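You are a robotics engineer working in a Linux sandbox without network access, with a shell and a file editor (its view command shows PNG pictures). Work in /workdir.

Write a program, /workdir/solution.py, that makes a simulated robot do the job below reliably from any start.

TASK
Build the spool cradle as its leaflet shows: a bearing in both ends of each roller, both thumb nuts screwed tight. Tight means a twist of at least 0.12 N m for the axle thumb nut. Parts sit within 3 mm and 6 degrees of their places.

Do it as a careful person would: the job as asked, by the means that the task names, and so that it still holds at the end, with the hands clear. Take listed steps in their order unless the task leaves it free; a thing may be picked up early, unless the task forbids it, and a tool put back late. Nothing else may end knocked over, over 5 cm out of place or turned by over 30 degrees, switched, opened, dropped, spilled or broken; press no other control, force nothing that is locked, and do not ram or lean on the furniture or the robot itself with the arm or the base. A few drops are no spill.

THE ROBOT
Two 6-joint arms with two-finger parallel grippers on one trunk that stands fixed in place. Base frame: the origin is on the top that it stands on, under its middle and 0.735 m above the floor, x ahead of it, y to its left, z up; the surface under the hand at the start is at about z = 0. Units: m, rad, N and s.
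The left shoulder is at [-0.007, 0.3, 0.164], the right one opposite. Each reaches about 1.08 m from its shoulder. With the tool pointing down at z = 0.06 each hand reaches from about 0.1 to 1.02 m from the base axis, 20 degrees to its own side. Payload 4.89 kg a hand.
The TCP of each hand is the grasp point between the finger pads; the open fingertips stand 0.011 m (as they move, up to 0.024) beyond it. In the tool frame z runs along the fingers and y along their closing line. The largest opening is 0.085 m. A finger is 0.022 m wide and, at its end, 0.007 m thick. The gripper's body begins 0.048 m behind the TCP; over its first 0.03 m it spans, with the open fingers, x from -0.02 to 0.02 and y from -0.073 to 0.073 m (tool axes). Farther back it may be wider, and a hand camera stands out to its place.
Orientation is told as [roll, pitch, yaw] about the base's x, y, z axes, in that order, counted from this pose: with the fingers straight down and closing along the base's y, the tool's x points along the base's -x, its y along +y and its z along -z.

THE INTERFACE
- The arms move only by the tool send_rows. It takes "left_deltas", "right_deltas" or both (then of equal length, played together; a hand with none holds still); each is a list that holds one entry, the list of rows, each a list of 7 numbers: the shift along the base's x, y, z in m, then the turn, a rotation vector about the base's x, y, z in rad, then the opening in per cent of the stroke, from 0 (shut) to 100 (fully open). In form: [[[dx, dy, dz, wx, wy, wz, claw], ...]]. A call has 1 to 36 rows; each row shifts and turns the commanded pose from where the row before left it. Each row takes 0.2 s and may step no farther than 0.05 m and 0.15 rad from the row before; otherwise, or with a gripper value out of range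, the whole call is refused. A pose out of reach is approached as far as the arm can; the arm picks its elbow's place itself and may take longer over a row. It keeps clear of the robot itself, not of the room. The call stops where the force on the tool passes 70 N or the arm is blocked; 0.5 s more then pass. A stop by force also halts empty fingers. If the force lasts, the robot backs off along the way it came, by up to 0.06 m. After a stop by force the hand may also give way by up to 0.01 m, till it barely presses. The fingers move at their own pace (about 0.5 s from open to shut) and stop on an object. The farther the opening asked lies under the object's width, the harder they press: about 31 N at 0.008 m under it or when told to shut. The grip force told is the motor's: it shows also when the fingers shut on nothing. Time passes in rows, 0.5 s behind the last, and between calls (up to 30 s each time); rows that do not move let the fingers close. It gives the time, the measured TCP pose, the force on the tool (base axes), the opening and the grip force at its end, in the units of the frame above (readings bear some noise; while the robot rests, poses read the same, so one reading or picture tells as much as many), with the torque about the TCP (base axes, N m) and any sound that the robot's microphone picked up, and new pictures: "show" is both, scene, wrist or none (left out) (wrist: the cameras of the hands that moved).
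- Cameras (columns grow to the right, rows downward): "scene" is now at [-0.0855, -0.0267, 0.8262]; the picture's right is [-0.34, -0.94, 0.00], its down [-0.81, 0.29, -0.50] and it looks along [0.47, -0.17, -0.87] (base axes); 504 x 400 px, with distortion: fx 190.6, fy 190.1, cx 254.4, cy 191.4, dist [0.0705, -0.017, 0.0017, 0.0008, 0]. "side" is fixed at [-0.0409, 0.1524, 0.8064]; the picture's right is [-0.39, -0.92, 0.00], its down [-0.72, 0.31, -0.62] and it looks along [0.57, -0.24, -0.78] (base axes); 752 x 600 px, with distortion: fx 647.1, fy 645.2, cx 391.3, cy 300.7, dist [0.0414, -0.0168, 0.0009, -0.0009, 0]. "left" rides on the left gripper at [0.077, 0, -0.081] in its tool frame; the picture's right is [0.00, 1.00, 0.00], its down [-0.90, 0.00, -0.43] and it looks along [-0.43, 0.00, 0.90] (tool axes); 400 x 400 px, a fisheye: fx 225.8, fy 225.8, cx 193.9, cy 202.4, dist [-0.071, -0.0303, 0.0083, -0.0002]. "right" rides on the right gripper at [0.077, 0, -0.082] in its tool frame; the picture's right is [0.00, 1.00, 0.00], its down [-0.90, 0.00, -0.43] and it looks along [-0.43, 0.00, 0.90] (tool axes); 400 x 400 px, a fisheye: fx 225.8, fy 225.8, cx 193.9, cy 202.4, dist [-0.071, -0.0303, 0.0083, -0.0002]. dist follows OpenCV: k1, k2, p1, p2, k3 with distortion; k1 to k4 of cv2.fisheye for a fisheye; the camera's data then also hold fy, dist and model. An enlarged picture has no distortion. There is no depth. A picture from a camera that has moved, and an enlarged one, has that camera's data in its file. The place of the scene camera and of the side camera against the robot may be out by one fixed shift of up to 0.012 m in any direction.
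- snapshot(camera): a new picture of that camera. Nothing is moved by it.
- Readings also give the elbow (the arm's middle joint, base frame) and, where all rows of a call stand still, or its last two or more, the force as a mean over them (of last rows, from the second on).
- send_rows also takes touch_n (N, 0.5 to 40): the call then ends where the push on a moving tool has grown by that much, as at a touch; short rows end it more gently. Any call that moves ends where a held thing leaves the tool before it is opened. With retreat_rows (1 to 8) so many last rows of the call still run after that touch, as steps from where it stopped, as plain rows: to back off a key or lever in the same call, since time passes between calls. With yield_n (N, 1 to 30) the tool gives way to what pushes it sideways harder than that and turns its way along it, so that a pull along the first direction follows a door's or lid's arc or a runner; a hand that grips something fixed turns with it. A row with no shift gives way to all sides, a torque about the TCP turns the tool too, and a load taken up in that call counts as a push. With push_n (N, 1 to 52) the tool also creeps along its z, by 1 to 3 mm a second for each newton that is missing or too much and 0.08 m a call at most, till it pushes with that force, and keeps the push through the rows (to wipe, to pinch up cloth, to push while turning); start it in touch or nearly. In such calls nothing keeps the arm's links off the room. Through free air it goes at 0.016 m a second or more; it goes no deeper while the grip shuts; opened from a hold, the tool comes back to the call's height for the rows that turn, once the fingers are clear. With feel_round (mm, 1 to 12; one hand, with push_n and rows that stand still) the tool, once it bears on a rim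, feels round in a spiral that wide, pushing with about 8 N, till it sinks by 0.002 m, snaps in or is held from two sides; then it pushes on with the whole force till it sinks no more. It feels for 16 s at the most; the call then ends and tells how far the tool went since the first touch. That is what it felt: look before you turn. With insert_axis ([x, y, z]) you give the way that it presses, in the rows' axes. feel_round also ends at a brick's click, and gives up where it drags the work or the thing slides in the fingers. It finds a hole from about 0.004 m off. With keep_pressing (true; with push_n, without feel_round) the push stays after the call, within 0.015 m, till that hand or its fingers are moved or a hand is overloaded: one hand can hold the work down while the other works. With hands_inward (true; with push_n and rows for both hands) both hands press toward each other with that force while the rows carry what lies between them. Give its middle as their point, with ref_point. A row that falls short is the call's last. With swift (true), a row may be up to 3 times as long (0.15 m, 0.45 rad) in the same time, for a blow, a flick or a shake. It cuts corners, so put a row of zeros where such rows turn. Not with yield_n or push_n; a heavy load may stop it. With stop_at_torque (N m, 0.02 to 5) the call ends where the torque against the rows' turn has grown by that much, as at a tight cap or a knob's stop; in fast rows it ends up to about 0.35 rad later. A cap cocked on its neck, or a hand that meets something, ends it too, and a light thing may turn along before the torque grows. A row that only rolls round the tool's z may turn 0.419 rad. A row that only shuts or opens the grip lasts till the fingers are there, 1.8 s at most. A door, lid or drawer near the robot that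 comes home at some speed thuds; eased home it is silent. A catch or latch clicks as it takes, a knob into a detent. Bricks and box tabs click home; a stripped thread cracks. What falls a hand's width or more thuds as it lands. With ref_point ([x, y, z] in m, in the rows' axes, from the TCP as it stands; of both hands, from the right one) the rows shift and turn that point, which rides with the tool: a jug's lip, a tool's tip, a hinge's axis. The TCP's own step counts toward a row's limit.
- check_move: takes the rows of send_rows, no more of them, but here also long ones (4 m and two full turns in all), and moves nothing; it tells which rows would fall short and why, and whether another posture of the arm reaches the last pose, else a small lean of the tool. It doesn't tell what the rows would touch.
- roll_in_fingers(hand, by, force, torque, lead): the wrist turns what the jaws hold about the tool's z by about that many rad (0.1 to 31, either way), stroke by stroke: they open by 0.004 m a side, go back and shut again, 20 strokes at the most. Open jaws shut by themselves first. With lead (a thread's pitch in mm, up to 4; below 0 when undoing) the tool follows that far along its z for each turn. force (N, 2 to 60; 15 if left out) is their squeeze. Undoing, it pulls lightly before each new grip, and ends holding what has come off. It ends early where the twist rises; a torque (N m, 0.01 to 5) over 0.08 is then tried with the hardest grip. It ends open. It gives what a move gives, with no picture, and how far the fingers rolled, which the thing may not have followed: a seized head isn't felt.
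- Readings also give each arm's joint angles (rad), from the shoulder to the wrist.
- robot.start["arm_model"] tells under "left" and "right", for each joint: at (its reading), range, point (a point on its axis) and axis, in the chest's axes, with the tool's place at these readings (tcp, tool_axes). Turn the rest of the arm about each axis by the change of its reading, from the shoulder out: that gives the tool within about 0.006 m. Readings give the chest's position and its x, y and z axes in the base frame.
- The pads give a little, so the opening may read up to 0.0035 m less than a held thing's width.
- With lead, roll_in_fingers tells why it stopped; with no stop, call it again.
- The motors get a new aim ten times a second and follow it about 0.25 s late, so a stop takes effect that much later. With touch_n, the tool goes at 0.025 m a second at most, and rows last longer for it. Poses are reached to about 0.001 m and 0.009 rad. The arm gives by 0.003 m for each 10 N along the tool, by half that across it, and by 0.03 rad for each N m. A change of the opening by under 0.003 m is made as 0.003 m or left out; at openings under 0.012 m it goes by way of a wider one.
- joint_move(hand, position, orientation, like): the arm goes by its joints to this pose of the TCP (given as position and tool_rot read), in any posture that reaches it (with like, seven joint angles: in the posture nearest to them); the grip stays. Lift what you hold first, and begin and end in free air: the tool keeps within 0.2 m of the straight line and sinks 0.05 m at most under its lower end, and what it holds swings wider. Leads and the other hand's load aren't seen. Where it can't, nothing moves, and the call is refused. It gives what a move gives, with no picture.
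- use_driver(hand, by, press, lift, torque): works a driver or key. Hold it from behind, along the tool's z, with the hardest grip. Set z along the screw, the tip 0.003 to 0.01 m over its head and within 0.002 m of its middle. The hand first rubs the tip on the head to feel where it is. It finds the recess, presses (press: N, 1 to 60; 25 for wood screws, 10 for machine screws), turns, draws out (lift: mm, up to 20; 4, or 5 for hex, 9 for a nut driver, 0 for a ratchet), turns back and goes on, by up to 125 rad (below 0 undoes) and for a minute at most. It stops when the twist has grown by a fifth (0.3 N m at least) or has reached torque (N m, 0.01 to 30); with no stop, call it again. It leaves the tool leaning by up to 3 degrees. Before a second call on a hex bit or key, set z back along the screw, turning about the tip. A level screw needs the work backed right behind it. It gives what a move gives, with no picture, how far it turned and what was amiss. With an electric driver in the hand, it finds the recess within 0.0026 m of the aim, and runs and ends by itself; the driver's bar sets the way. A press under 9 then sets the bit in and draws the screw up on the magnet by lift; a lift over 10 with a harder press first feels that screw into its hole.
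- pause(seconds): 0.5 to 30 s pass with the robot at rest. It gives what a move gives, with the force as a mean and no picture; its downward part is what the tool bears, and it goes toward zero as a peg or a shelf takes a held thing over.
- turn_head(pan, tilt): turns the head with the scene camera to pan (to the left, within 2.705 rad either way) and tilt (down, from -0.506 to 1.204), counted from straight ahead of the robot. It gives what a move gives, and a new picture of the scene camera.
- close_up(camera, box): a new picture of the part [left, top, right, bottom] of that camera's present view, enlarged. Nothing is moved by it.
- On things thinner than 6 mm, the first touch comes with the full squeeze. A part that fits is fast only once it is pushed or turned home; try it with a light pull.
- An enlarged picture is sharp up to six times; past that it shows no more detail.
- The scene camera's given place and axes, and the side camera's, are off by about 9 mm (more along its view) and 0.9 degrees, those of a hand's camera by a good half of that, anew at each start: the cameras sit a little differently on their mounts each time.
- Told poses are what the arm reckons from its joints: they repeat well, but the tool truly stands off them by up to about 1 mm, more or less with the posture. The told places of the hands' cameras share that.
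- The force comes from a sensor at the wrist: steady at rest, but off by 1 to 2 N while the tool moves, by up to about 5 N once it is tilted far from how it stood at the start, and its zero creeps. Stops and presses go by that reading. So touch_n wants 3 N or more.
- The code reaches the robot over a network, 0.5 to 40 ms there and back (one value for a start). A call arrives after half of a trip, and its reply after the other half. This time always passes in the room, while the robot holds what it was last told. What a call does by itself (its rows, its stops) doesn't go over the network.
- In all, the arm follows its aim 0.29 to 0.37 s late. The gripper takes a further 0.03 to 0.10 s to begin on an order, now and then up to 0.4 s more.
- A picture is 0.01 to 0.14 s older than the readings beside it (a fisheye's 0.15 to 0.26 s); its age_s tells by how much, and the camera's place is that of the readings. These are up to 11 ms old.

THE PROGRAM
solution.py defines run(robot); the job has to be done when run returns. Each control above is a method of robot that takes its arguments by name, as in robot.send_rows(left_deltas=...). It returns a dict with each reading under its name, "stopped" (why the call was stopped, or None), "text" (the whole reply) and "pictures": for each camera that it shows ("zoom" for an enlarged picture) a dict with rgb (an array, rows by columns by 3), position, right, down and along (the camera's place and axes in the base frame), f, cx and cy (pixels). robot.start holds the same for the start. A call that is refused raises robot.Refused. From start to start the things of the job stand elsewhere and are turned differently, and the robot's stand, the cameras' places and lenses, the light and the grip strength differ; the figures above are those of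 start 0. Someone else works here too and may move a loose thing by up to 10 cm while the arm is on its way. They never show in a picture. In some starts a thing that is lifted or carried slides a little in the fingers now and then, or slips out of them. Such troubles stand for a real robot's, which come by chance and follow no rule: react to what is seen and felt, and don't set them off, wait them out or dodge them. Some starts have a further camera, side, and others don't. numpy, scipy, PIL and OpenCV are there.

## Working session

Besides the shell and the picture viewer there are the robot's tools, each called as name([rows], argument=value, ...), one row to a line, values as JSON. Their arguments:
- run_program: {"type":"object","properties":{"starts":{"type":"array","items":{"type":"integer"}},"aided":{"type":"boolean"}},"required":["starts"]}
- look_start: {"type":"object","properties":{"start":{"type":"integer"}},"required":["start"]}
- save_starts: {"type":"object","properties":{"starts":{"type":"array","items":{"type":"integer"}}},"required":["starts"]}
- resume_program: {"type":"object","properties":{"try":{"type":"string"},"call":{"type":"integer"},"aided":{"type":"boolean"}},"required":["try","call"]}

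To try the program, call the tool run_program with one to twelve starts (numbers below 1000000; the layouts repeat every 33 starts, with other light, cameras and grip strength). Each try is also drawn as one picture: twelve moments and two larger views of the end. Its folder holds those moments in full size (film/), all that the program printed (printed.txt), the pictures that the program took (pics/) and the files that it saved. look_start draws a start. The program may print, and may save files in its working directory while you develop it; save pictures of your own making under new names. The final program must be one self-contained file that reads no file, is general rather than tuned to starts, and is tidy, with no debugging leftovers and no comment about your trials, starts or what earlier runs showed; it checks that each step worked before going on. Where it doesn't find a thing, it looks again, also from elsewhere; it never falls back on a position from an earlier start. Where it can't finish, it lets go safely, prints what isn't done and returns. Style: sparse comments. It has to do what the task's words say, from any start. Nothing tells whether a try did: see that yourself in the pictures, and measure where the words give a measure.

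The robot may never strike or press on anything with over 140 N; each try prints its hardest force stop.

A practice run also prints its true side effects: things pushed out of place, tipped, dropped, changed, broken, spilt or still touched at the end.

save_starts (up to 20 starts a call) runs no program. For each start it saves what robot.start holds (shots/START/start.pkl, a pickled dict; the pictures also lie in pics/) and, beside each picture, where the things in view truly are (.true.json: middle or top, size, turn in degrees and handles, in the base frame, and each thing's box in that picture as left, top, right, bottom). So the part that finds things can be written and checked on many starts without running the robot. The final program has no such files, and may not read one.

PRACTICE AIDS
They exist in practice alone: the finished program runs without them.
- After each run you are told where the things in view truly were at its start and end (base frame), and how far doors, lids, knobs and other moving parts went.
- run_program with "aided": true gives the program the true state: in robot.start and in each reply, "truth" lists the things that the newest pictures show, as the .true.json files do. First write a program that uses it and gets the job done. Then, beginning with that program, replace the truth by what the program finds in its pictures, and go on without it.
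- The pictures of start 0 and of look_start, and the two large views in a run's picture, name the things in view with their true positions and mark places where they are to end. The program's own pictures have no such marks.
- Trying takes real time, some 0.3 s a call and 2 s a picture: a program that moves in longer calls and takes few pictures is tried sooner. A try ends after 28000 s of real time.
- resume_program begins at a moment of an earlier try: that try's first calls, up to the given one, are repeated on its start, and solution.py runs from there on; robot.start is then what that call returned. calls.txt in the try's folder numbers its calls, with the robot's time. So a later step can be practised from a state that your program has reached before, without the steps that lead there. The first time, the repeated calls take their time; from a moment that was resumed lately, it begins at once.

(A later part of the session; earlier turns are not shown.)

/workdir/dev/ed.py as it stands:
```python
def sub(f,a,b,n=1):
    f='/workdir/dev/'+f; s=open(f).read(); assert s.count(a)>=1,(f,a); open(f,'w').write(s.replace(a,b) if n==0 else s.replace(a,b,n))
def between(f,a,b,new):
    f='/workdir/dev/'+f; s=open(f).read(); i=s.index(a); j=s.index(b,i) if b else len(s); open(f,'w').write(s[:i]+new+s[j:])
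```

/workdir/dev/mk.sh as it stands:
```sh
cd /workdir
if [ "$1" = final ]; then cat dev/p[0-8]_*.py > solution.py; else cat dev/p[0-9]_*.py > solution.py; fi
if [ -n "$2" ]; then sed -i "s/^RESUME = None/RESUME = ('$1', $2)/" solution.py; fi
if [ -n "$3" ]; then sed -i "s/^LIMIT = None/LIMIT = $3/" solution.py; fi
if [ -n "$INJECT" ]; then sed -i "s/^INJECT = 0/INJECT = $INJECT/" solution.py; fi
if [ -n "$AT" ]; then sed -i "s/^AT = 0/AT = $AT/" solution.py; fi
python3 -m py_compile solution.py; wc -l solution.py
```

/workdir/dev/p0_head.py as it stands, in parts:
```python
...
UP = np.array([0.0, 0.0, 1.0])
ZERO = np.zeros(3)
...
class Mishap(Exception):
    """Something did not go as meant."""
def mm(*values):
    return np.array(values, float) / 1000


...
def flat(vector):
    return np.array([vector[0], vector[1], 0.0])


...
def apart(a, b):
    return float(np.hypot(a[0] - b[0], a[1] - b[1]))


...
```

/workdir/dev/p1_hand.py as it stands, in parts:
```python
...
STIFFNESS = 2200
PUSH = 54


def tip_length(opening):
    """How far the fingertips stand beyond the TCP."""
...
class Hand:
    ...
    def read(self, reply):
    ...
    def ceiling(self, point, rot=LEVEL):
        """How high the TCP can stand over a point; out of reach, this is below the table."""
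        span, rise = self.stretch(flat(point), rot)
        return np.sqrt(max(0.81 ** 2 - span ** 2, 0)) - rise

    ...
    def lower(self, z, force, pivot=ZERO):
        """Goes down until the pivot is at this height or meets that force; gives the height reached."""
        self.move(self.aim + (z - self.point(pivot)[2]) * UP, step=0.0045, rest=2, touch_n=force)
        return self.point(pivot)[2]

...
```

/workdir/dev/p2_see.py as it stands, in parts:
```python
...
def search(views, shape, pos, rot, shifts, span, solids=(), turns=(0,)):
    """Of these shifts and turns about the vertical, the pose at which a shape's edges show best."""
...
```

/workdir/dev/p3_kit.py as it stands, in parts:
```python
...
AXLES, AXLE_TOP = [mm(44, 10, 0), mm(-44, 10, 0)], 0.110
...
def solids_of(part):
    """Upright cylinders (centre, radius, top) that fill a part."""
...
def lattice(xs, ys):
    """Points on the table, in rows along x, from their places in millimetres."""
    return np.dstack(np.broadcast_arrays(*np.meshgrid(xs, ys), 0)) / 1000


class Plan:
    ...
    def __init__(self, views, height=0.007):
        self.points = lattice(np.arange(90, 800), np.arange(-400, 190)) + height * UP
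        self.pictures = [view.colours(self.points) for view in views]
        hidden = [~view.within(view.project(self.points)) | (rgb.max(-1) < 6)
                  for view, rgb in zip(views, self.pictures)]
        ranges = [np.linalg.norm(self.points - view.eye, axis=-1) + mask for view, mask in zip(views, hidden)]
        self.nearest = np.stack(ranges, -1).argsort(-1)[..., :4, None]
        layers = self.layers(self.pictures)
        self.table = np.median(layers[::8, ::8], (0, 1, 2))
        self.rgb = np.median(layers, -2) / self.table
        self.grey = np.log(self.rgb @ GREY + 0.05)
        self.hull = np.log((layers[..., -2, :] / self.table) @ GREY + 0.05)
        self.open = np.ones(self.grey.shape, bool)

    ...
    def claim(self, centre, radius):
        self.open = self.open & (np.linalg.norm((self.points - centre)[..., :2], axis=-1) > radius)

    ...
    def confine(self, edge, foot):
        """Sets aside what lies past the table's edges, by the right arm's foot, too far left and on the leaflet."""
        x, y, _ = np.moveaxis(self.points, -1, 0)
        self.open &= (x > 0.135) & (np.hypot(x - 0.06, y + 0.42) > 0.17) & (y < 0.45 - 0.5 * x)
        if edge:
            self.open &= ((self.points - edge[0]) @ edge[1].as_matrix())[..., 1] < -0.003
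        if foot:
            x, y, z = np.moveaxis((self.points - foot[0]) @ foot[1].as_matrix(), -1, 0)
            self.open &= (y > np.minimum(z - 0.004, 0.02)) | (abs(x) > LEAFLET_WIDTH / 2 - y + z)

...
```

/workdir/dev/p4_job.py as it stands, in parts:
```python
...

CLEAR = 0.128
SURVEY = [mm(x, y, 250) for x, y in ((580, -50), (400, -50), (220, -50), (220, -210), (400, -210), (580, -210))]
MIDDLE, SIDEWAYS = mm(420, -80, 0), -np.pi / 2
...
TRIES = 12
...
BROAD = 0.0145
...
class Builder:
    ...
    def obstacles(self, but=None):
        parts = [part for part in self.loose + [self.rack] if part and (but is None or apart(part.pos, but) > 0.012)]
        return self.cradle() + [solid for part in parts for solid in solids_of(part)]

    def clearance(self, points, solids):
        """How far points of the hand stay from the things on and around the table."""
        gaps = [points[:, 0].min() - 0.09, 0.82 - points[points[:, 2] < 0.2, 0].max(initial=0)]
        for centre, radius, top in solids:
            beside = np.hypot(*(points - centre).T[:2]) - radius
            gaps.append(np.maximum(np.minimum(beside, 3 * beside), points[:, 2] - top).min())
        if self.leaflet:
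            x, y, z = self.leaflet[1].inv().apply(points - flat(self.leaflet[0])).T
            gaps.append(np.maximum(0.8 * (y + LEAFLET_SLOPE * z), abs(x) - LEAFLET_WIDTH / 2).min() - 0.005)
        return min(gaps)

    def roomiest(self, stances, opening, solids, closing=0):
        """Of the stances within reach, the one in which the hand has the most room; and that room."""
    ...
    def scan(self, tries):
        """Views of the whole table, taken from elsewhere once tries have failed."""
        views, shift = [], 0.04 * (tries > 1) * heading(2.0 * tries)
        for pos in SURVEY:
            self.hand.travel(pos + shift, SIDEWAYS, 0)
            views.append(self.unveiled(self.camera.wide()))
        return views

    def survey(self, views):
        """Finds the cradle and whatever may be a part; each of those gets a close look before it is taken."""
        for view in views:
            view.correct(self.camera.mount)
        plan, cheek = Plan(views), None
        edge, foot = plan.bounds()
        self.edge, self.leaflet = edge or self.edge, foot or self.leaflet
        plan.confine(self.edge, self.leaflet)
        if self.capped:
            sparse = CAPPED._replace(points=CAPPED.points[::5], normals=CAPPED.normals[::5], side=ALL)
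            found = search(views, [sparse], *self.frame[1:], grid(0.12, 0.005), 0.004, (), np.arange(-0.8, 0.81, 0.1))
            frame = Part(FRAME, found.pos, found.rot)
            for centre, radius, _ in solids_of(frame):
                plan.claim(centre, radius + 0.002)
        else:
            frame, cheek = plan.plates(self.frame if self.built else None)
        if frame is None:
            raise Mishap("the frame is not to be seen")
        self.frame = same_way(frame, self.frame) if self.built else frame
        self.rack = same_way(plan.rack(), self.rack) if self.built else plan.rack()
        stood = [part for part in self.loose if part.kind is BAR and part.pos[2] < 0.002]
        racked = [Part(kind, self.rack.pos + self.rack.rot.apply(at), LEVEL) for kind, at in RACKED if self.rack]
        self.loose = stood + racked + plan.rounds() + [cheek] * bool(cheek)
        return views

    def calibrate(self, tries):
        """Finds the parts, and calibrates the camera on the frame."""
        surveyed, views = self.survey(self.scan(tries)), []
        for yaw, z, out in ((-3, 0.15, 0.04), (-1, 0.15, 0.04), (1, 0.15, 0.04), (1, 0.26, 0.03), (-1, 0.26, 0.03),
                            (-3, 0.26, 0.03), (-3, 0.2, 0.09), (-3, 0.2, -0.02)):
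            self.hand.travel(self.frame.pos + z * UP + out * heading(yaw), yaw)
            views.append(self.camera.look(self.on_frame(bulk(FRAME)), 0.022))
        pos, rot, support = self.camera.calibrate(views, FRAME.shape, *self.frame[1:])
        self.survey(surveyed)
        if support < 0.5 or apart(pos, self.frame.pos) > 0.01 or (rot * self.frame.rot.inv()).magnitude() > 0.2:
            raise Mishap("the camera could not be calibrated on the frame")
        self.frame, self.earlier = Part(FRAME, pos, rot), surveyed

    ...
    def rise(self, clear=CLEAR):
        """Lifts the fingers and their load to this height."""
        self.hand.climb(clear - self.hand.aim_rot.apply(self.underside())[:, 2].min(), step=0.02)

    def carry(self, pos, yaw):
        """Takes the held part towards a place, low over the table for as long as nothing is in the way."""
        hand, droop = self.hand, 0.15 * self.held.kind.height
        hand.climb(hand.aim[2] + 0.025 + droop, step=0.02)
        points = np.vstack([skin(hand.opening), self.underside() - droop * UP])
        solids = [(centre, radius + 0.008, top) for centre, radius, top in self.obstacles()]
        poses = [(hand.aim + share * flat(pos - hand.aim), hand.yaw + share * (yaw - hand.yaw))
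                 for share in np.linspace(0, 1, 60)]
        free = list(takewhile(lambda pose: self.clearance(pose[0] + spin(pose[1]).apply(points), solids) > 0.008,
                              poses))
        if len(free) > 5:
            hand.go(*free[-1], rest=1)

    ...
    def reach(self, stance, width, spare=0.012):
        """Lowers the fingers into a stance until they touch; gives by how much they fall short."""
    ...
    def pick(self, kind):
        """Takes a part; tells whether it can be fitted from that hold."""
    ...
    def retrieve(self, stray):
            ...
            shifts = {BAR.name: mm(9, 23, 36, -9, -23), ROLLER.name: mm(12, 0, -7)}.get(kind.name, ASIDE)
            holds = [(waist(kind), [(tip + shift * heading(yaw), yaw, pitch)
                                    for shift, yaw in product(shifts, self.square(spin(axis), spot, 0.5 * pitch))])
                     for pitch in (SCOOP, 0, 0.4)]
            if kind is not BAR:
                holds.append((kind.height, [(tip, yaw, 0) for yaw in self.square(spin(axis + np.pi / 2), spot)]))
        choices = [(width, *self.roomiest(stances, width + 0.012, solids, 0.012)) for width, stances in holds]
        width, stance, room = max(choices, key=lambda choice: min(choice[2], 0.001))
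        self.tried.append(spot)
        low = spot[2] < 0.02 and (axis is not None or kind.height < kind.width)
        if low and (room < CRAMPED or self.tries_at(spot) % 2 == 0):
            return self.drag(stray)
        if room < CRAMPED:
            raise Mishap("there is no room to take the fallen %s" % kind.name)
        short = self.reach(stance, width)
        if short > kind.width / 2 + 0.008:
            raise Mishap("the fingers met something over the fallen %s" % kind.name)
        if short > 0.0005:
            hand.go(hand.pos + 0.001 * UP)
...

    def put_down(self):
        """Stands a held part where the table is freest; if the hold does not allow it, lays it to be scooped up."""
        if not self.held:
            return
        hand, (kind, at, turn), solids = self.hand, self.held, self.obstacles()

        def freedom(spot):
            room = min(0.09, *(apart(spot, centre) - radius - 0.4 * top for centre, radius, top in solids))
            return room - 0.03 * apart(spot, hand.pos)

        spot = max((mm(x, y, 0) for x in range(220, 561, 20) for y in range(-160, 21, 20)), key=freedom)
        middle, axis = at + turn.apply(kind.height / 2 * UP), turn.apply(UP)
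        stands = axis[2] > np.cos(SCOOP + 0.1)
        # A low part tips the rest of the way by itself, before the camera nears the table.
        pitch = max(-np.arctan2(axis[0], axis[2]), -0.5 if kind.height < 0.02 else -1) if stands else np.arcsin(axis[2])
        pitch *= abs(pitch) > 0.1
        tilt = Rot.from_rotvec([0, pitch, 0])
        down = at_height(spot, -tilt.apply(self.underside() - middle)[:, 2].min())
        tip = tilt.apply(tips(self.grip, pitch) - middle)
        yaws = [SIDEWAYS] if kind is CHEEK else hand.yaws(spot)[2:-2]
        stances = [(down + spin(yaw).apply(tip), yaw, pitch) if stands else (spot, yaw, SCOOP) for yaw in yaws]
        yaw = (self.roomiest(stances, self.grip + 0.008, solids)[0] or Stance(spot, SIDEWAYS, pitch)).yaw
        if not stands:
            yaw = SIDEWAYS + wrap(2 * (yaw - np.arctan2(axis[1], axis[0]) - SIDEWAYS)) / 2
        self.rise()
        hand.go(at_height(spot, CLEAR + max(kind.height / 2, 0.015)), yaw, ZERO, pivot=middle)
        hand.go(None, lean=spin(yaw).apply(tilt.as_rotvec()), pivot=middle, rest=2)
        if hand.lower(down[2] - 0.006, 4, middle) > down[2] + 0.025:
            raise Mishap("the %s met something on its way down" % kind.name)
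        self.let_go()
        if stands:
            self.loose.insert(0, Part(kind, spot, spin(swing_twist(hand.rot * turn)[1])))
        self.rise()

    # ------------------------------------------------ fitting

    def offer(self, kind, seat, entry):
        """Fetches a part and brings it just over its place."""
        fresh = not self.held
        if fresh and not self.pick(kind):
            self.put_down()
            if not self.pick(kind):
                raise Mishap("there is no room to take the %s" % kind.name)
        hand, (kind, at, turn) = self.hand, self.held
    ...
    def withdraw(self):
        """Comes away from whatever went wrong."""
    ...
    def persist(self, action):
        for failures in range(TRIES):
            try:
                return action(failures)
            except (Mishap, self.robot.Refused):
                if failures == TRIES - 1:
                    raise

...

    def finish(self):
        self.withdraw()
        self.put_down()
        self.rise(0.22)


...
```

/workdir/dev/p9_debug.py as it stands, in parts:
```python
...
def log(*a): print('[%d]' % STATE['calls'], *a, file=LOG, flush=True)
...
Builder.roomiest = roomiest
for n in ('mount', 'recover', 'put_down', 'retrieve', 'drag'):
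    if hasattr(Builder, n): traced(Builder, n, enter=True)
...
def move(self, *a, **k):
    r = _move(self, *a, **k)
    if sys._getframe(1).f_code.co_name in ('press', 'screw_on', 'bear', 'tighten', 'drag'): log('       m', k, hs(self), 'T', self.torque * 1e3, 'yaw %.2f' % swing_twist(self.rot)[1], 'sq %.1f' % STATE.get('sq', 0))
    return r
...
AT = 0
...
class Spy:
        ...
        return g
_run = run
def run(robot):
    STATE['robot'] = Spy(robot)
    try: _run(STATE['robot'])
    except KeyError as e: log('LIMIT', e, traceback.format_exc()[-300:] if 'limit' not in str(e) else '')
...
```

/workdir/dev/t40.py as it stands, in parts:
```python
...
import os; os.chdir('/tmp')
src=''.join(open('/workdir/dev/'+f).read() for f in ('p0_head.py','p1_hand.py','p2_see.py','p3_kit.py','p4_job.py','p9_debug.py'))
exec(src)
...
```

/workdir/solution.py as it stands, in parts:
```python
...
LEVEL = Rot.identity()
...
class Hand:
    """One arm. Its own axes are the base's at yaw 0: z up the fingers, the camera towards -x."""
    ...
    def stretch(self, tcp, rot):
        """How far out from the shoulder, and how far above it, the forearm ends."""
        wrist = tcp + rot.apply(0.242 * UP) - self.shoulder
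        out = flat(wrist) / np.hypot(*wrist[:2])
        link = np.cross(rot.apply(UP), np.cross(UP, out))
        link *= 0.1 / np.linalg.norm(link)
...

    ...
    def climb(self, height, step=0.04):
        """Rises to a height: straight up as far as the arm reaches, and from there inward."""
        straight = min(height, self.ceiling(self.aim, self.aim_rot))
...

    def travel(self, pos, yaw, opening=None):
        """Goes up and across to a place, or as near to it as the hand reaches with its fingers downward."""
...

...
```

```bash
cd /workdir; head -3 runs/067_start47/log.txt; cut -d' ' -f4- runs/067_start47/log.txt | sed 's/[0-9.]\+/N/g' | sort | uniq -c | cut -c1-280; grep -v -i "all .* rows" runs/067_start47/log.txt | cut -c1-150 | head -40
```

```text
-3.0 60 110 every row is in reach
-3.0 90 110 every row is in reach
-3.0 115 110 every row is in reach
     64 every row is in reach
      2 left hand would fall short: row N (row N: the arm would meet the other arm; short by N m and N rad; another posture of the arm reaches the last pose)
      1 left hand would fall short: row N (row N: the arm would meet the other arm; short by N m and N rad; no clear posture reaches the last pose from here; it does with the tool turned by [-N, N, N] rad about the base axes)
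      5 left hand would fall short: row N (row N: the arm would meet the robot's body; short by N m and N rad; no clear posture reaches the last pose from here)
      2 left hand would fall short: row N (row N: the arm would meet the robot's body; short by N m and N rad; no clear posture reaches the last pose from here; it does with the tool turned by [-N, N, N] rad about the base axes)
      2 left hand would fall short: row N (row N: the arm would meet the robot's body; short by N m and N rad; no clear posture reaches the last pose from here; it does with the tool turned by [N, N, N] rad about the base axes)
      7 left hand would fall short: row N, N (row N: the arm would meet the other arm; short by N m and N rad; no clear posture reaches the last pose from here; it does with the tool turned by [-N, N, N] rad about the base axes)
      1 left hand would fall short: row N, N (row N: the arm would meet the robot's body; short by N m and N rad; no clear posture reaches the last pose from here)
-3.0 60 110 every row is in reach
-3.0 90 110 every row is in reach
-3.0 115 110 every row is in reach
-3.0 140 110 every row is in reach
-3.0 60 50 every row is in reach
-3.0 90 50 every row is in reach
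-3.0 115 50 every row is in reach
-3.0 140 50 every row is in reach
-3.0 60 0 left hand would fall short: row 4 (row 4: the arm would meet the robot's body; short by 0.049 m and 0.0 rad; no clear posture reaches the la
-3.0 90 0 every row is in reach
-3.0 115 0 every row is in reach
-3.0 140 0 every row is in reach
-3.0 60 -50 left hand would fall short: row 4 (row 4: the arm would meet the robot's body; short by 0.048 m and 0.0 rad; no clear posture reaches the 
-3.0 90 -50 every row is in reach
-3.0 115 -50 every row is in reach
-3.0 140 -50 every row is in reach
-3.0 60 -100 every row is in reach
-3.0 90 -100 every row is in reach
-3.0 115 -100 every row is in reach
-3.0 140 -100 every row is in reach
-3.0 60 -170 every row is in reach
-3.0 90 -170 every row is in reach
-3.0 115 -170 every row is in reach
-3.0 140 -170 every row is in reach
-3.0 60 -250 left hand would fall short: row 3, 4 (row 3: the arm would meet the other arm; short by 0.039 m and 0.0 rad; no clear posture reaches the
-3.0 90 -250 left hand would fall short: row 3, 4 (row 3: the arm would meet the other arm; short by 0.008 m and 0.0 rad; no clear posture reaches the
-3.0 115 -250 left hand would fall short: row 4 (row 4: the arm would meet the other arm; short by 0.058 m and 0.0 rad; another posture of the arm rea
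-3.0 140 -250 every row is in reach
-1.6 60 110 every row is in reach
-1.6 90 110 every row is in reach
-1.6 115 110 every row is in reach
-1.6 140 110 every row is in reach
-1.6 60 50 left hand would fall short: row 4 (row 4: the arm would meet the robot's body; short by 0.048 m and 0.0 rad; no clear posture reaches the l
-1.6 90 50 every row is in reach
-1.6 115 50 every row is in reach
-1.6 140 50 every row is in reach
-1.6 60 0 left hand would fall short: row 4 (row 4: the arm would meet the robot's body; short by 0.115 m and 0.0 rad; no clear posture reaches the la
-1.6 90 0 left hand would fall short: row 4 (row 4: the arm would meet the robot's body; short by 0.027 m and 0.0 rad; no clear posture reaches the la
-1.6 115 0 every row is in reach
-1.6 140 0 every row is in reach
```

```bash
cd /workdir; python3 - <<'E'
import glob,re,numpy as np
E=[];M=[]
for f in sorted(glob.glob('runs/04[0-9]_*/log.txt')+glob.glob('runs/05[0-9]_*/log.txt')):
    L=open(f).read().split('\n')
    s=[l for l in L if '   survey ' in l][:2]; c=[l for l in L if '  calibrate ' in l][:1]
    if len(s)<2 or not c or not s[0].startswith(('[16]','[17]','[15]')): continue
    g=lambda l:np.array(re.search(r'\(frame \[([^\]]*)\]',l).group(1).split(),float)
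    E.append(g(s[0])-g(s[1])); M.append(np.array(re.findall(r'\[([^\]]*)\]',c[0])[-1].split(),float))
E=np.array(E);M=np.array(M);np.set_printoptions(precision=1,suppress=True)
print(len(E),E.std(0),abs(E).max(0),np.percentile(np.hypot(*E.T[:2]),[50,90,100])); print(M.mean(0),M.std(0),abs(M-M.mean(0)).max(0))
E
```

```text
1 [0. 0. 0.] [6. 6. 0.] [8.5 8.5 8.5]
[  -4.6  -29.2 -109.3   -1.5    0.5   -2.5    0.4   -0.6] [0. 0. 0. 0. 0. 0. 0. 0.] [0. 0. 0. 0. 0. 0. 0. 0.]
```

```bash
cd /workdir; python3 - <<'E'
import glob,re,numpy as np
E=[];M=[]
for f in sorted(glob.glob('runs/0[345][0-9]_*/log.txt')):
    L=open(f).read().split('\n')
    s=[l for l in L if '   survey ' in l][:2]; c=[l for l in L if '  calibrate ' in l][:1]
    if len(s)<2 or not c: continue
    g=lambda l:np.array(re.search(r'\(frame \[([^\]]*)\]',l).group(1).split(),float)
    E.append(g(s[0])-g(s[1])); M.append(np.array(re.findall(r'\[([^\]]*)\]',c[0])[-1].split(),float))
E=np.array(E);M=np.array(M);np.set_printoptions(precision=1,suppress=True)
print(len(E),E.std(0),abs(E).max(0),np.percentile(np.hypot(*E.T[:2]),[50,90,100])); print(M.mean(0),M.std(0),abs(M-M.mean(0)).max(0))
E
```

```text
63 [11.5 22.9  0. ] [ 84. 182.   0.] [  6.    9.8 200.4]
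[   0.4  -33.8 -103.6   -0.1   -0.8    0.9   -0.3   -0.3] [3.7 3.1 6.2 5.  5.8 5.6 1.4 1.4] [ 9.6  6.4 15.7 14.1 17.5 16.8  6.   7.8]
```

```bash
cd /workdir/dev; for i in 1_hand 2_see 3_kit 4_job; do cp p$i.py old_${i}_v11.txt; done; python3 - <<'E'
from ed import *
sub('p3_kit.py', "lattice(np.arange(90, 800), np.arange(-400, 190))", "lattice(np.arange(40, 800), np.arange(-400, 190))")
sub('p3_kit.py', '''        """Sets aside what lies past the table's edges, by the right arm's foot, too far left and on the leaflet."""
        x, y, _ = np.moveaxis(self.points, -1, 0)
        self.open &= (x > 0.135) & (np.hypot(x - 0.06, y + 0.42) > 0.17) & (y < 0.45 - 0.5 * x)
''', '''        """Sets aside what lies by the robot itself, too far left, past the table's edge and on the leaflet."""
        x, y, _ = np.moveaxis(self.points, -1, 0)
        self.open &= (y < 0.45 - 0.5 * x) & ((x > 0.09) | (y < 0))
        for centre, radius, _ in TRUNK:
            self.claim(centre, radius + 0.04)
''')
sub('p1_hand.py', "PUSH = 54\n", "PUSH = 54\n# The head's mast and the right arm's foot, as upright cylinders (centre, radius, top).\nTRUNK = [(ZERO, 0.05, 1.0), (mm(60, -420, 0), 0.12, 1.0)]\n")
sub('p4_job.py', '''        gaps = [points[:, 0].min() - 0.09, 0.82 - points[points[:, 2] < 0.2, 0].max(initial=0)]
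        for centre, radius, top in solids:
''', '''        x, y, z = points.T
        gaps = [np.maximum(x - 0.09, 0.04 - y).min(), 0.82 - x[z < 0.2].max(initial=0)]
        for centre, radius, top in solids + TRUNK:
''')
sub('p4_job.py', "points[:, 2] - top).min())", "z - top).min())")
sub('p4_job.py', '''        if frame is None:
            raise Mishap("the frame is not to be seen")
''', '''        if frame is None or cheek is None and self.earlier is None:
            raise Mishap("the frame and the cheek are not both to be seen")
''')
sub('p4_job.py', '''        surveyed, views = self.survey(self.scan(tries)), []
''', '''        surveyed, views = self.survey(self.scan(tries)), []
        if self.handiness(self.frame.pos) < 0 and tries < TRIES / 2:
            self.draw_in(tries)
            raise Mishap("the frame has to be found again")
''')
sub('p4_job.py', '''    # ------------------------------------------------ fitting
''', '''    def handiness(self, pos):
        """By how much the frame, standing here, would be clear of the robot and well within the arm's reach."""
        axles = pos + self.frame.rot.apply(AXLES)
        return min(pos[0] - 0.24, *(0.4 * (self.hand.ceiling(axle) - 0.22) for axle in axles))

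    def draw_in(self, tries):
        """Takes the frame by an axle and sets it down at a free place nearby where it can be worked on."""
        hand, frame, lift = self.hand, self.frame, 0.025
        others = [solid for part in self.loose + [self.rack] if part for solid in solids_of(part)]
        sole = np.array([flat(centre) for centre, radius, _ in solids_of(frame) if radius > BROAD])
        tall = [solid for solid in others if solid[2] > lift]
        padded = [(centre, radius + 0.015 + 0.3 * top, 1.0) for centre, radius, top in others]

        def merit(shift):
            way = np.vstack([sole + share * shift for share in np.linspace(0.2, 1, 9)])
            rooms = [self.clearance(sole + shift, padded) - 0.03, 3 * (self.clearance(way, tall) - 0.025),
                     9 * (self.handiness(frame.pos + shift) - 0.015)]
            return np.minimum(rooms, 0).sum() - 0.2 * np.linalg.norm(shift)

        shift = max(lattice(np.arange(250, 621, 15), np.arange(-200, -19, 15)).reshape(-1, 3) - frame.pos, key=merit)
        axle = min(map(self.on_frame, AXLES), key=lambda axle: apart(axle, MIDDLE))
        # The camera is not yet calibrated; an axle that the fingers miss is tried from another side.
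        yaws = [yaw for yaw in hand.yaws(axle) if abs(np.cos(yaw - 1.2 * tries)) > 0.7]
        solids = [(centre + share * shift * (top > 0.1), radius, top) for share in (0,) for centre, radius, top in self.obstacles() if apart(centre, axle) > 0.003]
        for pitch in (0, 0.35, 0.6):
            stance, room = self.roomiest([(axle + (AXLE_TOP - 0.018) * UP, yaw, pitch) for yaw in yaws], 0.04, solids)
            if room > 0:
                break
        if room < 0 or self.reach(stance, 0.007, 0.033) > 0.002:
            raise Mishap("the frame cannot be taken by its axle")
        hand.move(opening=0, rest=2)
        if hand.opening > 0.003:
            level = hand.pos[2]
            if hand.move(hand.aim + lift * UP, step=0.01):
                hand.move(hand.aim + shift, step=0.01, touch_n=10)
            hand.lower(level - 0.002, 5)
        hand.move(opening=0.04, rest=2)
        self.rise()

    # ------------------------------------------------ fitting
''')
sub('p4_job.py', "        solids = [(centre + share * shift * (top > 0.1), radius, top) for share in (0,) for centre, radius, top in self.obstacles() if apart(centre, axle) > 0.003]\n", "        solids = [solid for solid in self.obstacles() if apart(solid[0], axle) > 0.003]\n")
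# put_down avoids tried places
sub('p4_job.py', '''        hand, (kind, at, turn), solids = self.hand, self.held, self.obstacles()

        def freedom(spot):
            room = min(0.09, *(apart(spot, centre) - radius - 0.4 * top for centre, radius, top in solids))
''', '''        hand, (kind, at, turn), solids = self.hand, self.held, self.obstacles()
        shunned = solids + [(spot, 0.01, 0) for spot in self.tried]

        def freedom(spot):
            room = min(0.09, *(apart(spot, centre) - radius - 0.4 * top for centre, radius, top in shunned))
''')
sub('p4_job.py', '''            raise Mishap("the %s met something on its way down" % kind.name)
''', '''            self.tried.append(spot)
            raise Mishap("the %s met something on its way down" % kind.name)
''')
sub('p4_job.py', '''    def finish(self):
        self.withdraw()
        self.put_down()
        self.rise(0.22)
''', '''    def let_be(self, failures):
        self.withdraw()
        self.put_down()
        self.rise(0.22)

    def finish(self):
        self.persist(self.let_be)
''')
sub('p9_debug.py', "'retrieve', 'drag'):", "'retrieve', 'drag', 'draw_in'):")
sub('p9_debug.py', "'tighten', 'drag'):", "'tighten', 'drag', 'draw_in'):")
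E
cd ..; awk 'length>120' dev/p[0-4]_*.py; sh dev/mk.sh "" "" 4
```

```text
1676 solution.py
```

run_program(starts=[47,48], aided=true)

```text
start 47: the program ran to its end; ended at 285 s after 186 calls; force stops 0; side effects: none; picture: runs/068_start47/film.png
truly, at the start (base frame, m): cradle frame middle [0.133, -0.149, 0.055], turned -117.0 degrees; sealed roller bearing middle [0.611, 0.038, 0.015], turned -153.0 degrees; sealed roller bearing middle [0.574, 0.019, 0.015], turned -153.0 degrees; sealed roller bearing middle [0.631, 0.001, 0.015], turned -153.0 degrees; sealed roller bearing middle [0.593, -0.018, 0.015], turned -153.0 degrees; flanged roller middle [0.418, -0.128, 0.036], turned 34.0 degrees; axle spacer middle [0.217, 0.011, 0.004], turned 35.0 degrees; brace bar middle [0.656, -0.049, 0.051], turned -153.0 degrees; flanged roller middle [0.344, -0.156, 0.036], turned 118.0 degrees; axle spacer middle [0.151, 0.082, 0.004], turned 79.0 degrees; brace bar middle [0.619, -0.068, 0.051], turned -153.0 degrees; cradle cheek middle [0.395, 0.055, 0.004], turned -178.0 degrees; axle thumb nut middle [0.489, -0.037, 0.007], turned 6.0 degrees; axle thumb nut middle [0.306, -0.02, 0.007], turned 67.0 degrees; bearing rack middle [0.615, -0.015, 0.011], turned -153.0 degrees; spool cradle leaflet middle [0.494, -0.38, 0.133], turned 173.0 degrees
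truly, at the end (base frame, m): cradle frame middle [0.268, -0.123, 0.055], turned -119.0 degrees; sealed roller bearing middle [0.611, 0.038, 0.015], turned -153.0 degrees; sealed roller bearing middle [0.574, 0.019, 0.015], turned -153.0 degrees; sealed roller bearing middle [0.298, -0.089, 0.015], turned 162.0 degrees; sealed roller bearing middle [0.256, -0.166, 0.015], turned 130.0 degrees; flanged roller middle [0.418, -0.128, 0.036], turned 34.0 degrees; axle spacer middle [0.217, 0.011, 0.004], turned 35.0 degrees; brace bar middle [0.262, -0.102, 0.054], turned 164.0 degrees; flanged roller middle [0.344, -0.156, 0.036], turned 118.0 degrees; axle spacer middle [0.151, 0.082, 0.004], turned 79.0 degrees; brace bar middle [0.247, -0.128, 0.054], turned -91.0 degrees; cradle cheek middle [0.395, 0.055, 0.004], turned -178.0 degrees; axle thumb nut middle [0.489, -0.037, 0.007], turned 6.0 degrees; axle thumb nut middle [0.306, -0.02, 0.007], turned 67.0 degrees; spool cradle leaflet middle [0.494, -0.38, 0.133], turned 173.0 degrees; green grease pot middle [0.055, 0.135, 0.03], turned 90.0 degrees
Stopped: 'limit'
Not fitted: roller, roller, bearing, bearing, spacer, spacer, cheek, thumb nut, thumb nut

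start 48: the program ran to its end; ended at 277 s after 178 calls; force stops 0; side effects: none; picture: runs/068_start48/film.png
truly, at the start (base frame, m): cradle frame middle [0.608, -0.235, 0.055], turned -179.0 degrees; sealed roller bearing middle [0.646, 0.002, 0.015], turned 178.0 degrees; sealed roller bearing middle [0.604, 0.004, 0.015], turned 178.0 degrees; sealed roller bearing middle [0.644, -0.04, 0.015], turned 178.0 degrees; sealed roller bearing middle [0.602, -0.038, 0.015], turned 178.0 degrees; flanged roller middle [0.282, -0.071, 0.036], turned 170.0 degrees; axle spacer middle [0.269, -0.139, 0.004], turned 99.0 degrees; brace bar middle [0.642, -0.096, 0.051], turned 178.0 degrees; flanged roller middle [0.184, -0.084, 0.036], turned -97.0 degrees; axle spacer middle [0.42, -0.154, 0.004], turned 7.0 degrees; brace bar middle [0.6, -0.094, 0.051], turned 178.0 degrees; cradle cheek middle [0.438, -0.037, 0.004], turned -21.0 degrees; axle thumb nut middle [0.243, 0.047, 0.007], turned -99.0 degrees; axle thumb nut middle [0.311, -0.21, 0.007], turned 81.0 degrees; spool cradle leaflet middle [0.511, -0.412, 0.133], turned -178.0 degrees; bearing rack middle [0.623, -0.046, 0.011], turned 178.0 degrees
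truly, at the end (base frame, m): cradle frame middle [0.584, -0.201, 0.055], turned -179.0 degrees; sealed roller bearing middle [0.646, 0.002, 0.015], turned 178.0 degrees; sealed roller bearing middle [0.604, 0.004, 0.015], turned 178.0 degrees; sealed roller bearing middle [0.628, -0.21, 0.015], turned 151.0 degrees; sealed roller bearing middle [0.54, -0.212, 0.015], turned 104.0 degrees; flanged roller middle [0.282, -0.071, 0.036], turned 170.0 degrees; axle spacer middle [0.269, -0.139, 0.004], turned 99.0 degrees; brace bar middle [0.599, -0.186, 0.054], turned -100.0 degrees; flanged roller middle [0.184, -0.084, 0.036], turned -97.0 degrees; axle spacer middle [0.42, -0.154, 0.004], turned 7.0 degrees; brace bar middle [0.569, -0.186, 0.054], turned 20.0 degrees; cradle cheek middle [0.438, -0.037, 0.004], turned -21.0 degrees; axle thumb nut middle [0.243, 0.047, 0.007], turned -99.0 degrees; axle thumb nut middle [0.311, -0.21, 0.007], turned 81.0 degrees; bearing rack middle [0.623, -0.046, 0.011], turned 178.0 degrees; spool cradle leaflet middle [0.511, -0.412, 0.133], turned -178.0 degrees
Stopped: 'limit'
Not fitted: roller, roller, bearing, bearing, spacer, spacer, cheek, thumb nut, thumb nut
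```

```bash
cd /workdir; python3 -c "
import cv2; i=cv2.imread('runs/068_start47/film.png'); print(i.shape); cv2.imwrite('/tmp/t.png',cv2.resize(i[600:,:640],None,fx=2,fy=2,interpolation=cv2.INTER_CUBIC))"; sed -n '/draw_in/,/mount/p' runs/068_start47/log.txt | cut -c1-260 | head -24
```

```text
(1000, 1280, 3)
[14] >> draw_in 0
[14]    roomiest [[ 162.9 -117.3   92. ], -2.4153, 0] room 58.0
[16]    lower 0.0920 5 [  0.    0.  -23.7] -> 0.0914 pos [ 162.6 -117.3  115.1] aim [ 162.9 -117.3  115.1] F [ 0.2 -1.   0.2] open 39.9 
[17]        m {'opening': 0, 'rest': 2} pos [ 162.6 -117.3  115.2] aim [ 162.9 -117.3  115.1] F [ 0.5 -0.5  1.2] open 7.6  T [170.  60.  30.] yaw -2.41 sq 30.0
[18]        m {'step': 0.01} pos [ 162.5 -117.   140.2] aim [ 162.9 -117.3  140.1] F [ 0.  -0.7 -2. ] open 7.6  T [150. -40.   0.] yaw -2.41 sq 29.5
[19]        m {'step': 0.01, 'touch_n': 10} pos [293.8 -89.8 140.2] aim [293.9 -90.3 140.1] F [ 0.2 -0.7 -1.6] open 7.6  T [120. -20.  10.] yaw -2.41 sq 29.9
[20]    lower 0.1132 5 -> 0.1149 pos [293.8 -90.4 114.9] aim [293.9 -90.3 114.9] F [ 0.4 -0.2  0.7] open 7.6 stopped in row
[21]        m {'opening': 0.04, 'rest': 2} pos [293.8 -90.4 114.9] aim [293.9 -90.3 114.9] F [ 0.3 -0.4  0.3] open 39.9  T [40. 20.  0.] yaw -2.41 sq 0.1
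[22] !! the frame has to be found again pos [293.4 -90.1 150.1] aim [293.9 -90.3 150. ] F [ 0.5 -0.6 -0.2] open 39.9 
[35]    TRUTH bar[656 -49  51]/0 bar[619 -68  51]/0 | frame[ 265 -123   55]/0 bearing[611  38  15]/0 bearing[574  19  15]/0 bearing[631   1  15]/0 bearing[593 -18  15]/0 roller[ 418 -128   36]/0 spacer[217  11   4]/0 bar[656 -49  51]/0 roller[ 344 -156   36]/0
[35]    scan 1
[35]    survey [6] -> [6] (frame [ 262. -128.    0.] lean[-0. -0.] yaw-117.0)(rack [608. -22.   0.] lean[-0. -0.] yaw-153.0)thumb nut[486. -42.] thumb nut[303. -25.] roller[ 417. -132.] roller[ 341. -160.] spacer[151.  75.] spacer[216.   4.] bearing[127.  87.]
[52]    calibrate [8] [[5], [5], [5]] [ 262. -128.    0.] lean[-0. -0.] yaw-117.0 -> ([ 265.8 -123.2    0. ] lean[-0. -0.] yaw-118.0 0.8267) [   1.7  -37.2 -115.4   -0.1    4.8    3.9    0.1    0.9]
[52]    survey [6] -> [6] (frame [ 264. -122.    0.] lean[-0. -0.] yaw-117.0)(rack [612. -16.   0.] lean[-0. -0.] yaw-153.0)thumb nut[488. -36.] thumb nut[305. -19.] roller[ 418. -127.] roller[ 343. -155.] spacer[217.  11.] spacer[152.  82.] bearing[128.  96.]
[52] >> mount brace bar [ 15. -15.   8.]
```

View /tmp/t.png

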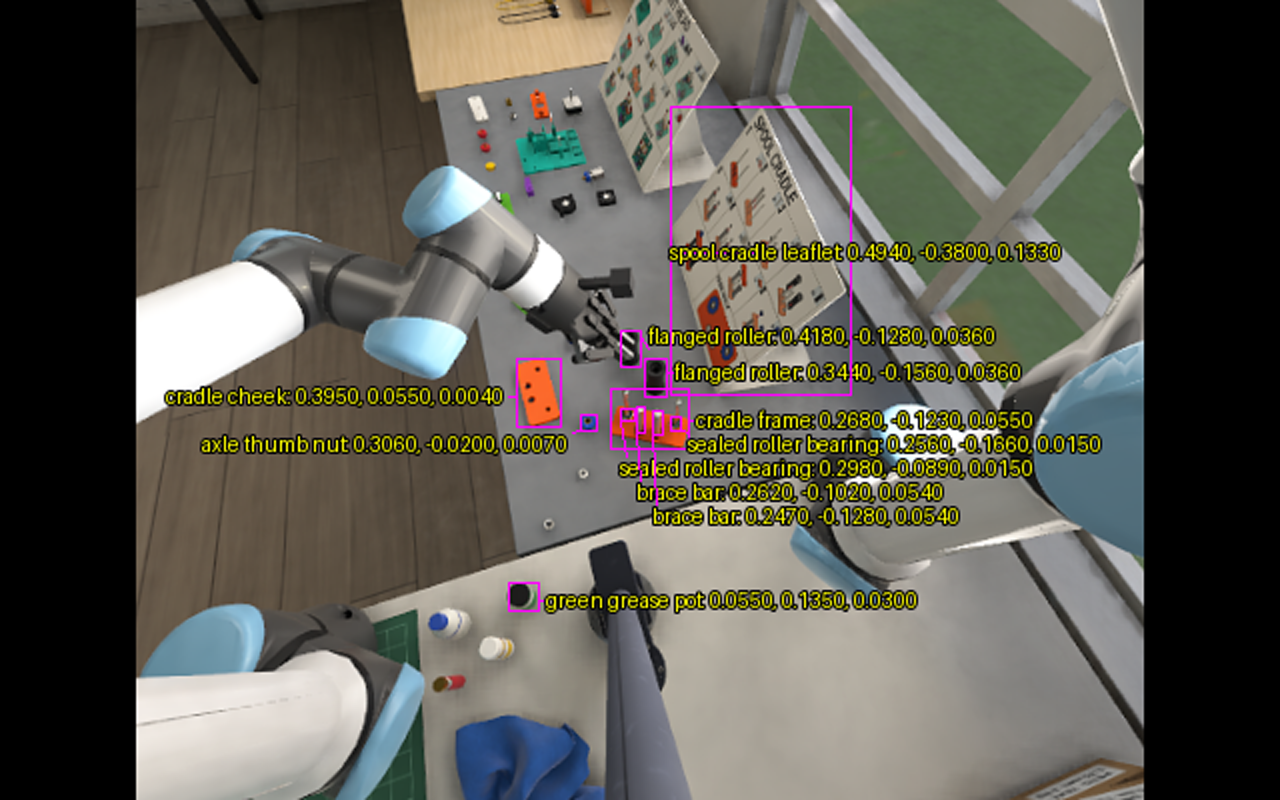

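```bash
cd /workdir/dev; python3 - <<'E'
from ed import *
sub('p4_job.py', '''        surveyed, views = self.survey(self.scan(tries)), []
        if self.handiness(self.frame.pos) < 0 and tries < TRIES / 2:
            self.draw_in(tries)
            raise Mishap("the frame has to be found again")
''', '''        surveyed, views = self.survey(self.scan(tries)), []
        if self.handiness(self.frame.pos) < 0 and tries < TRIES / 2:
            self.shift_frame(self.handy_place() - self.frame.pos, tries)
            surveyed = self.survey(self.scan(tries))
            if self.handiness(self.frame.pos) < 0:
                raise Mishap("the frame did not come along")
''')
between('p4_job.py', "    def draw_in(self, tries):", "        axle = min(map(", '''    def handy_place(self):
        """A free place near the frame where it can be worked on."""
        others = [solid for part in self.loose + [self.rack] if part for solid in solids_of(part)]
        sole = np.array([flat(centre) for centre, radius, _ in solids_of(self.frame) if radius > BROAD])
        tall = [solid for solid in others if solid[2] > LIFT]
        padded = [(centre, radius + 0.015 + 0.3 * top, 1.0) for centre, radius, top in others]

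        def merit(place):
            way = np.array([sole + share * (place - self.frame.pos) for share in np.linspace(0.2, 1, 9)])
            rooms = [self.clearance(way[-1], padded) - 0.03, 3 * (self.clearance(np.vstack(way), tall) - 0.025),
                     9 * (self.handiness(place) - 0.015)]
            return np.minimum(rooms, 0).sum() - 0.2 * apart(place, self.frame.pos)

        return max(np.vstack(lattice(np.arange(250, 621, 15), np.arange(-200, -19, 15))), key=merit)

    def shift_frame(self, shift, tries):
        """Carries the bare frame by an axle."""
        hand = self.hand
''')
sub('p4_job.py', "hand.aim + lift * UP", "hand.aim + LIFT * UP")
sub('p4_job.py', "hand.climb(hand.aim[2] + 0.025 + droop", "hand.climb(hand.aim[2] + LIFT + droop")
sub('p4_job.py', "CLEAR = 0.128\n", "CLEAR, LIFT = 0.128, 0.025\n")
between('p4_job.py', "    def put_down(self):", "        middle, axis = at + turn", '''    def free_spot(self):
        """Where the table is freest, not far from the hand."""
        shunned = self.obstacles() + [(spot, 0.01, 0) for spot in self.tried]

        def freedom(spot):
            room = min(0.09, *(apart(spot, centre) - radius - 0.4 * top for centre, radius, top in shunned))
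            return room - 0.03 * apart(spot, self.hand.pos)

        return max(np.vstack(lattice(np.arange(220, 561, 20), np.arange(-160, 21, 20))), key=freedom)

    def put_down(self):
        """Stands a held part on the table; if the hold does not allow it, lays it to be scooped up."""
        if not self.held:
            return
        hand, (kind, at, turn), solids, spot = self.hand, self.held, self.obstacles(), self.free_spot()
''')
sub('p9_debug.py', "'draw_in'", "'shift_frame'", 0)
sub('p9_debug.py', "_run = run\ndef run(robot):\n    STATE['robot'] = Spy(robot)\n", '''SCATTER = 0
SHORT = 0
if SHORT:
    Hand.ceiling = lambda self, point, rot=LEVEL: np.sqrt(max(SHORT ** 2 - self.stretch(flat(point), rot)[0] ** 2, 0)) - self.stretch(flat(point), rot)[1]
def scatter(robot):
    b = Builder(robot); b.start(); rng = np.random.default_rng(int(b.frame.pos[0] * 1e6))
    ey = b.edge[0][1] if b.edge else 0.08
    zones = [((112, 135), (-200, 40)), ((112, 135), (-200, 40)), ((122, 170), (1e3 * ey - 55, 1e3 * ey - 25)), ((125, 190), (-280, -220)), ((540, 680), (-280, -150)), ((600, 680), (1e3 * ey - 70, 1e3 * ey - 30))]
    def place(zone, size, solids):
        for _ in range(400):
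            p = mm(rng.uniform(*zone[0]), rng.uniform(*zone[1]), 0)
            if b.hand.ceiling(p) > 0.165 and b.clearance(p[None], [(c, r, 1) for c, r, t in solids]) > size + 0.012: return p
    order = list(rng.permutation(len(zones)))
    if SCATTER == 2:
        for z in order:
            (x0, x1), (y0, y1) = zones[z]
            p = place(((x0 + 10, x1 + 10), (y0 - 25 * (y0 > 0) + 25 * (y0 < -250), y1 - 35 * (y0 > 0))), 0.055, [s for part in b.loose + [b.rack] for s in solids_of(part)])
            if p is None: continue
            sole = np.array([flat(c) for c, r, _ in solids_of(b.frame) if r > BROAD])
            way = np.vstack([sole + s * (p - b.frame.pos) for s in np.linspace(0.1, 1, 30)])
            if b.clearance(way, [s for part in b.loose for s in solids_of(part) if s[2] > LIFT]) < 0.025: continue
            log('## SCATTER frame', p * 1e3); b.shift_frame(p - b.frame.pos, 0); order.remove(z); b.survey(b.scan(0)); break
    for kind, z in zip([[ROLLER, SPACER, NUT, CHEEK, SPACER, ROLLER][k] for k in rng.permutation(6)[:4]], order):
        zone = zones[z]
        if kind is CHEEK and zone[1][0] > 0: continue
        p = place(zone, 0.06 if kind is CHEEK else kind.width / 2, b.obstacles())
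        if p is None: continue
        try:
            b.pick(kind); b.free_spot = lambda: p; b.put_down(); b.loose.append(b.loose.pop(0)); log('## SCATTER', kind.name, p * 1e3)
        except Mishap:
            b.__dict__.pop('free_spot', None); b.let_be(0); break
    b.rise(0.25); b.hand.travel(mm(470, 35, 290), 0.0, 0.085); log('## SCATTERED')
    r = robot.send_rows(left_deltas=[[[0.0] * 6 + [100]]], show='both')
    start = dict(robot.start); start.update({k: v for k, v in r.items() if k != 'pictures'}); start['pictures'] = dict(start['pictures'], **r['pictures'])
    robot.__dict__['start'] = start
_run = run
def run(robot):
    STATE['robot'] = Spy(robot)
    if SCATTER: scatter(STATE['robot'])
''')
sub('mk.sh', 'if [ -n "$AT" ]', 'if [ -n "$SCATTER" ]; then sed -i "s/^SCATTER = 0/SCATTER = $SCATTER/" solution.py; fi\nif [ -n "$SHORT" ]; then sed -i "s/^SHORT = 0/SHORT = $SHORT/" solution.py; fi\nif [ -n "$AT" ]')
E
cd ..; awk 'length>120' dev/p[0-4]_*.py; sed -n '/def start/,/def build/p' dev/p4_job.py; SCATTER=2 sh dev/mk.sh
```

```text
    def start(self):
        """Puts the other arm out of the way and gets to know the table."""
        other = Hand(self.robot, "right")
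        other.go(at_height(other.pos, 0.42))
        other.go(mm(480, -140, 860), lean=np.array([0, -1.3, 0]))
        self.persist(self.calibrate)

    def build(self):
1720 solution.py
```

```bash
cd /workdir/dev; python3 - <<'E'
from ed import *
sub('p9_debug.py', "    robot.__dict__['start'] = start\n", "    robot.__dict__['start'] = start\n    Builder.start = lambda self: self.persist(self.calibrate)\n")
E
cd ..; SCATTER=2 sh dev/mk.sh
```

```text
1721 solution.py
```

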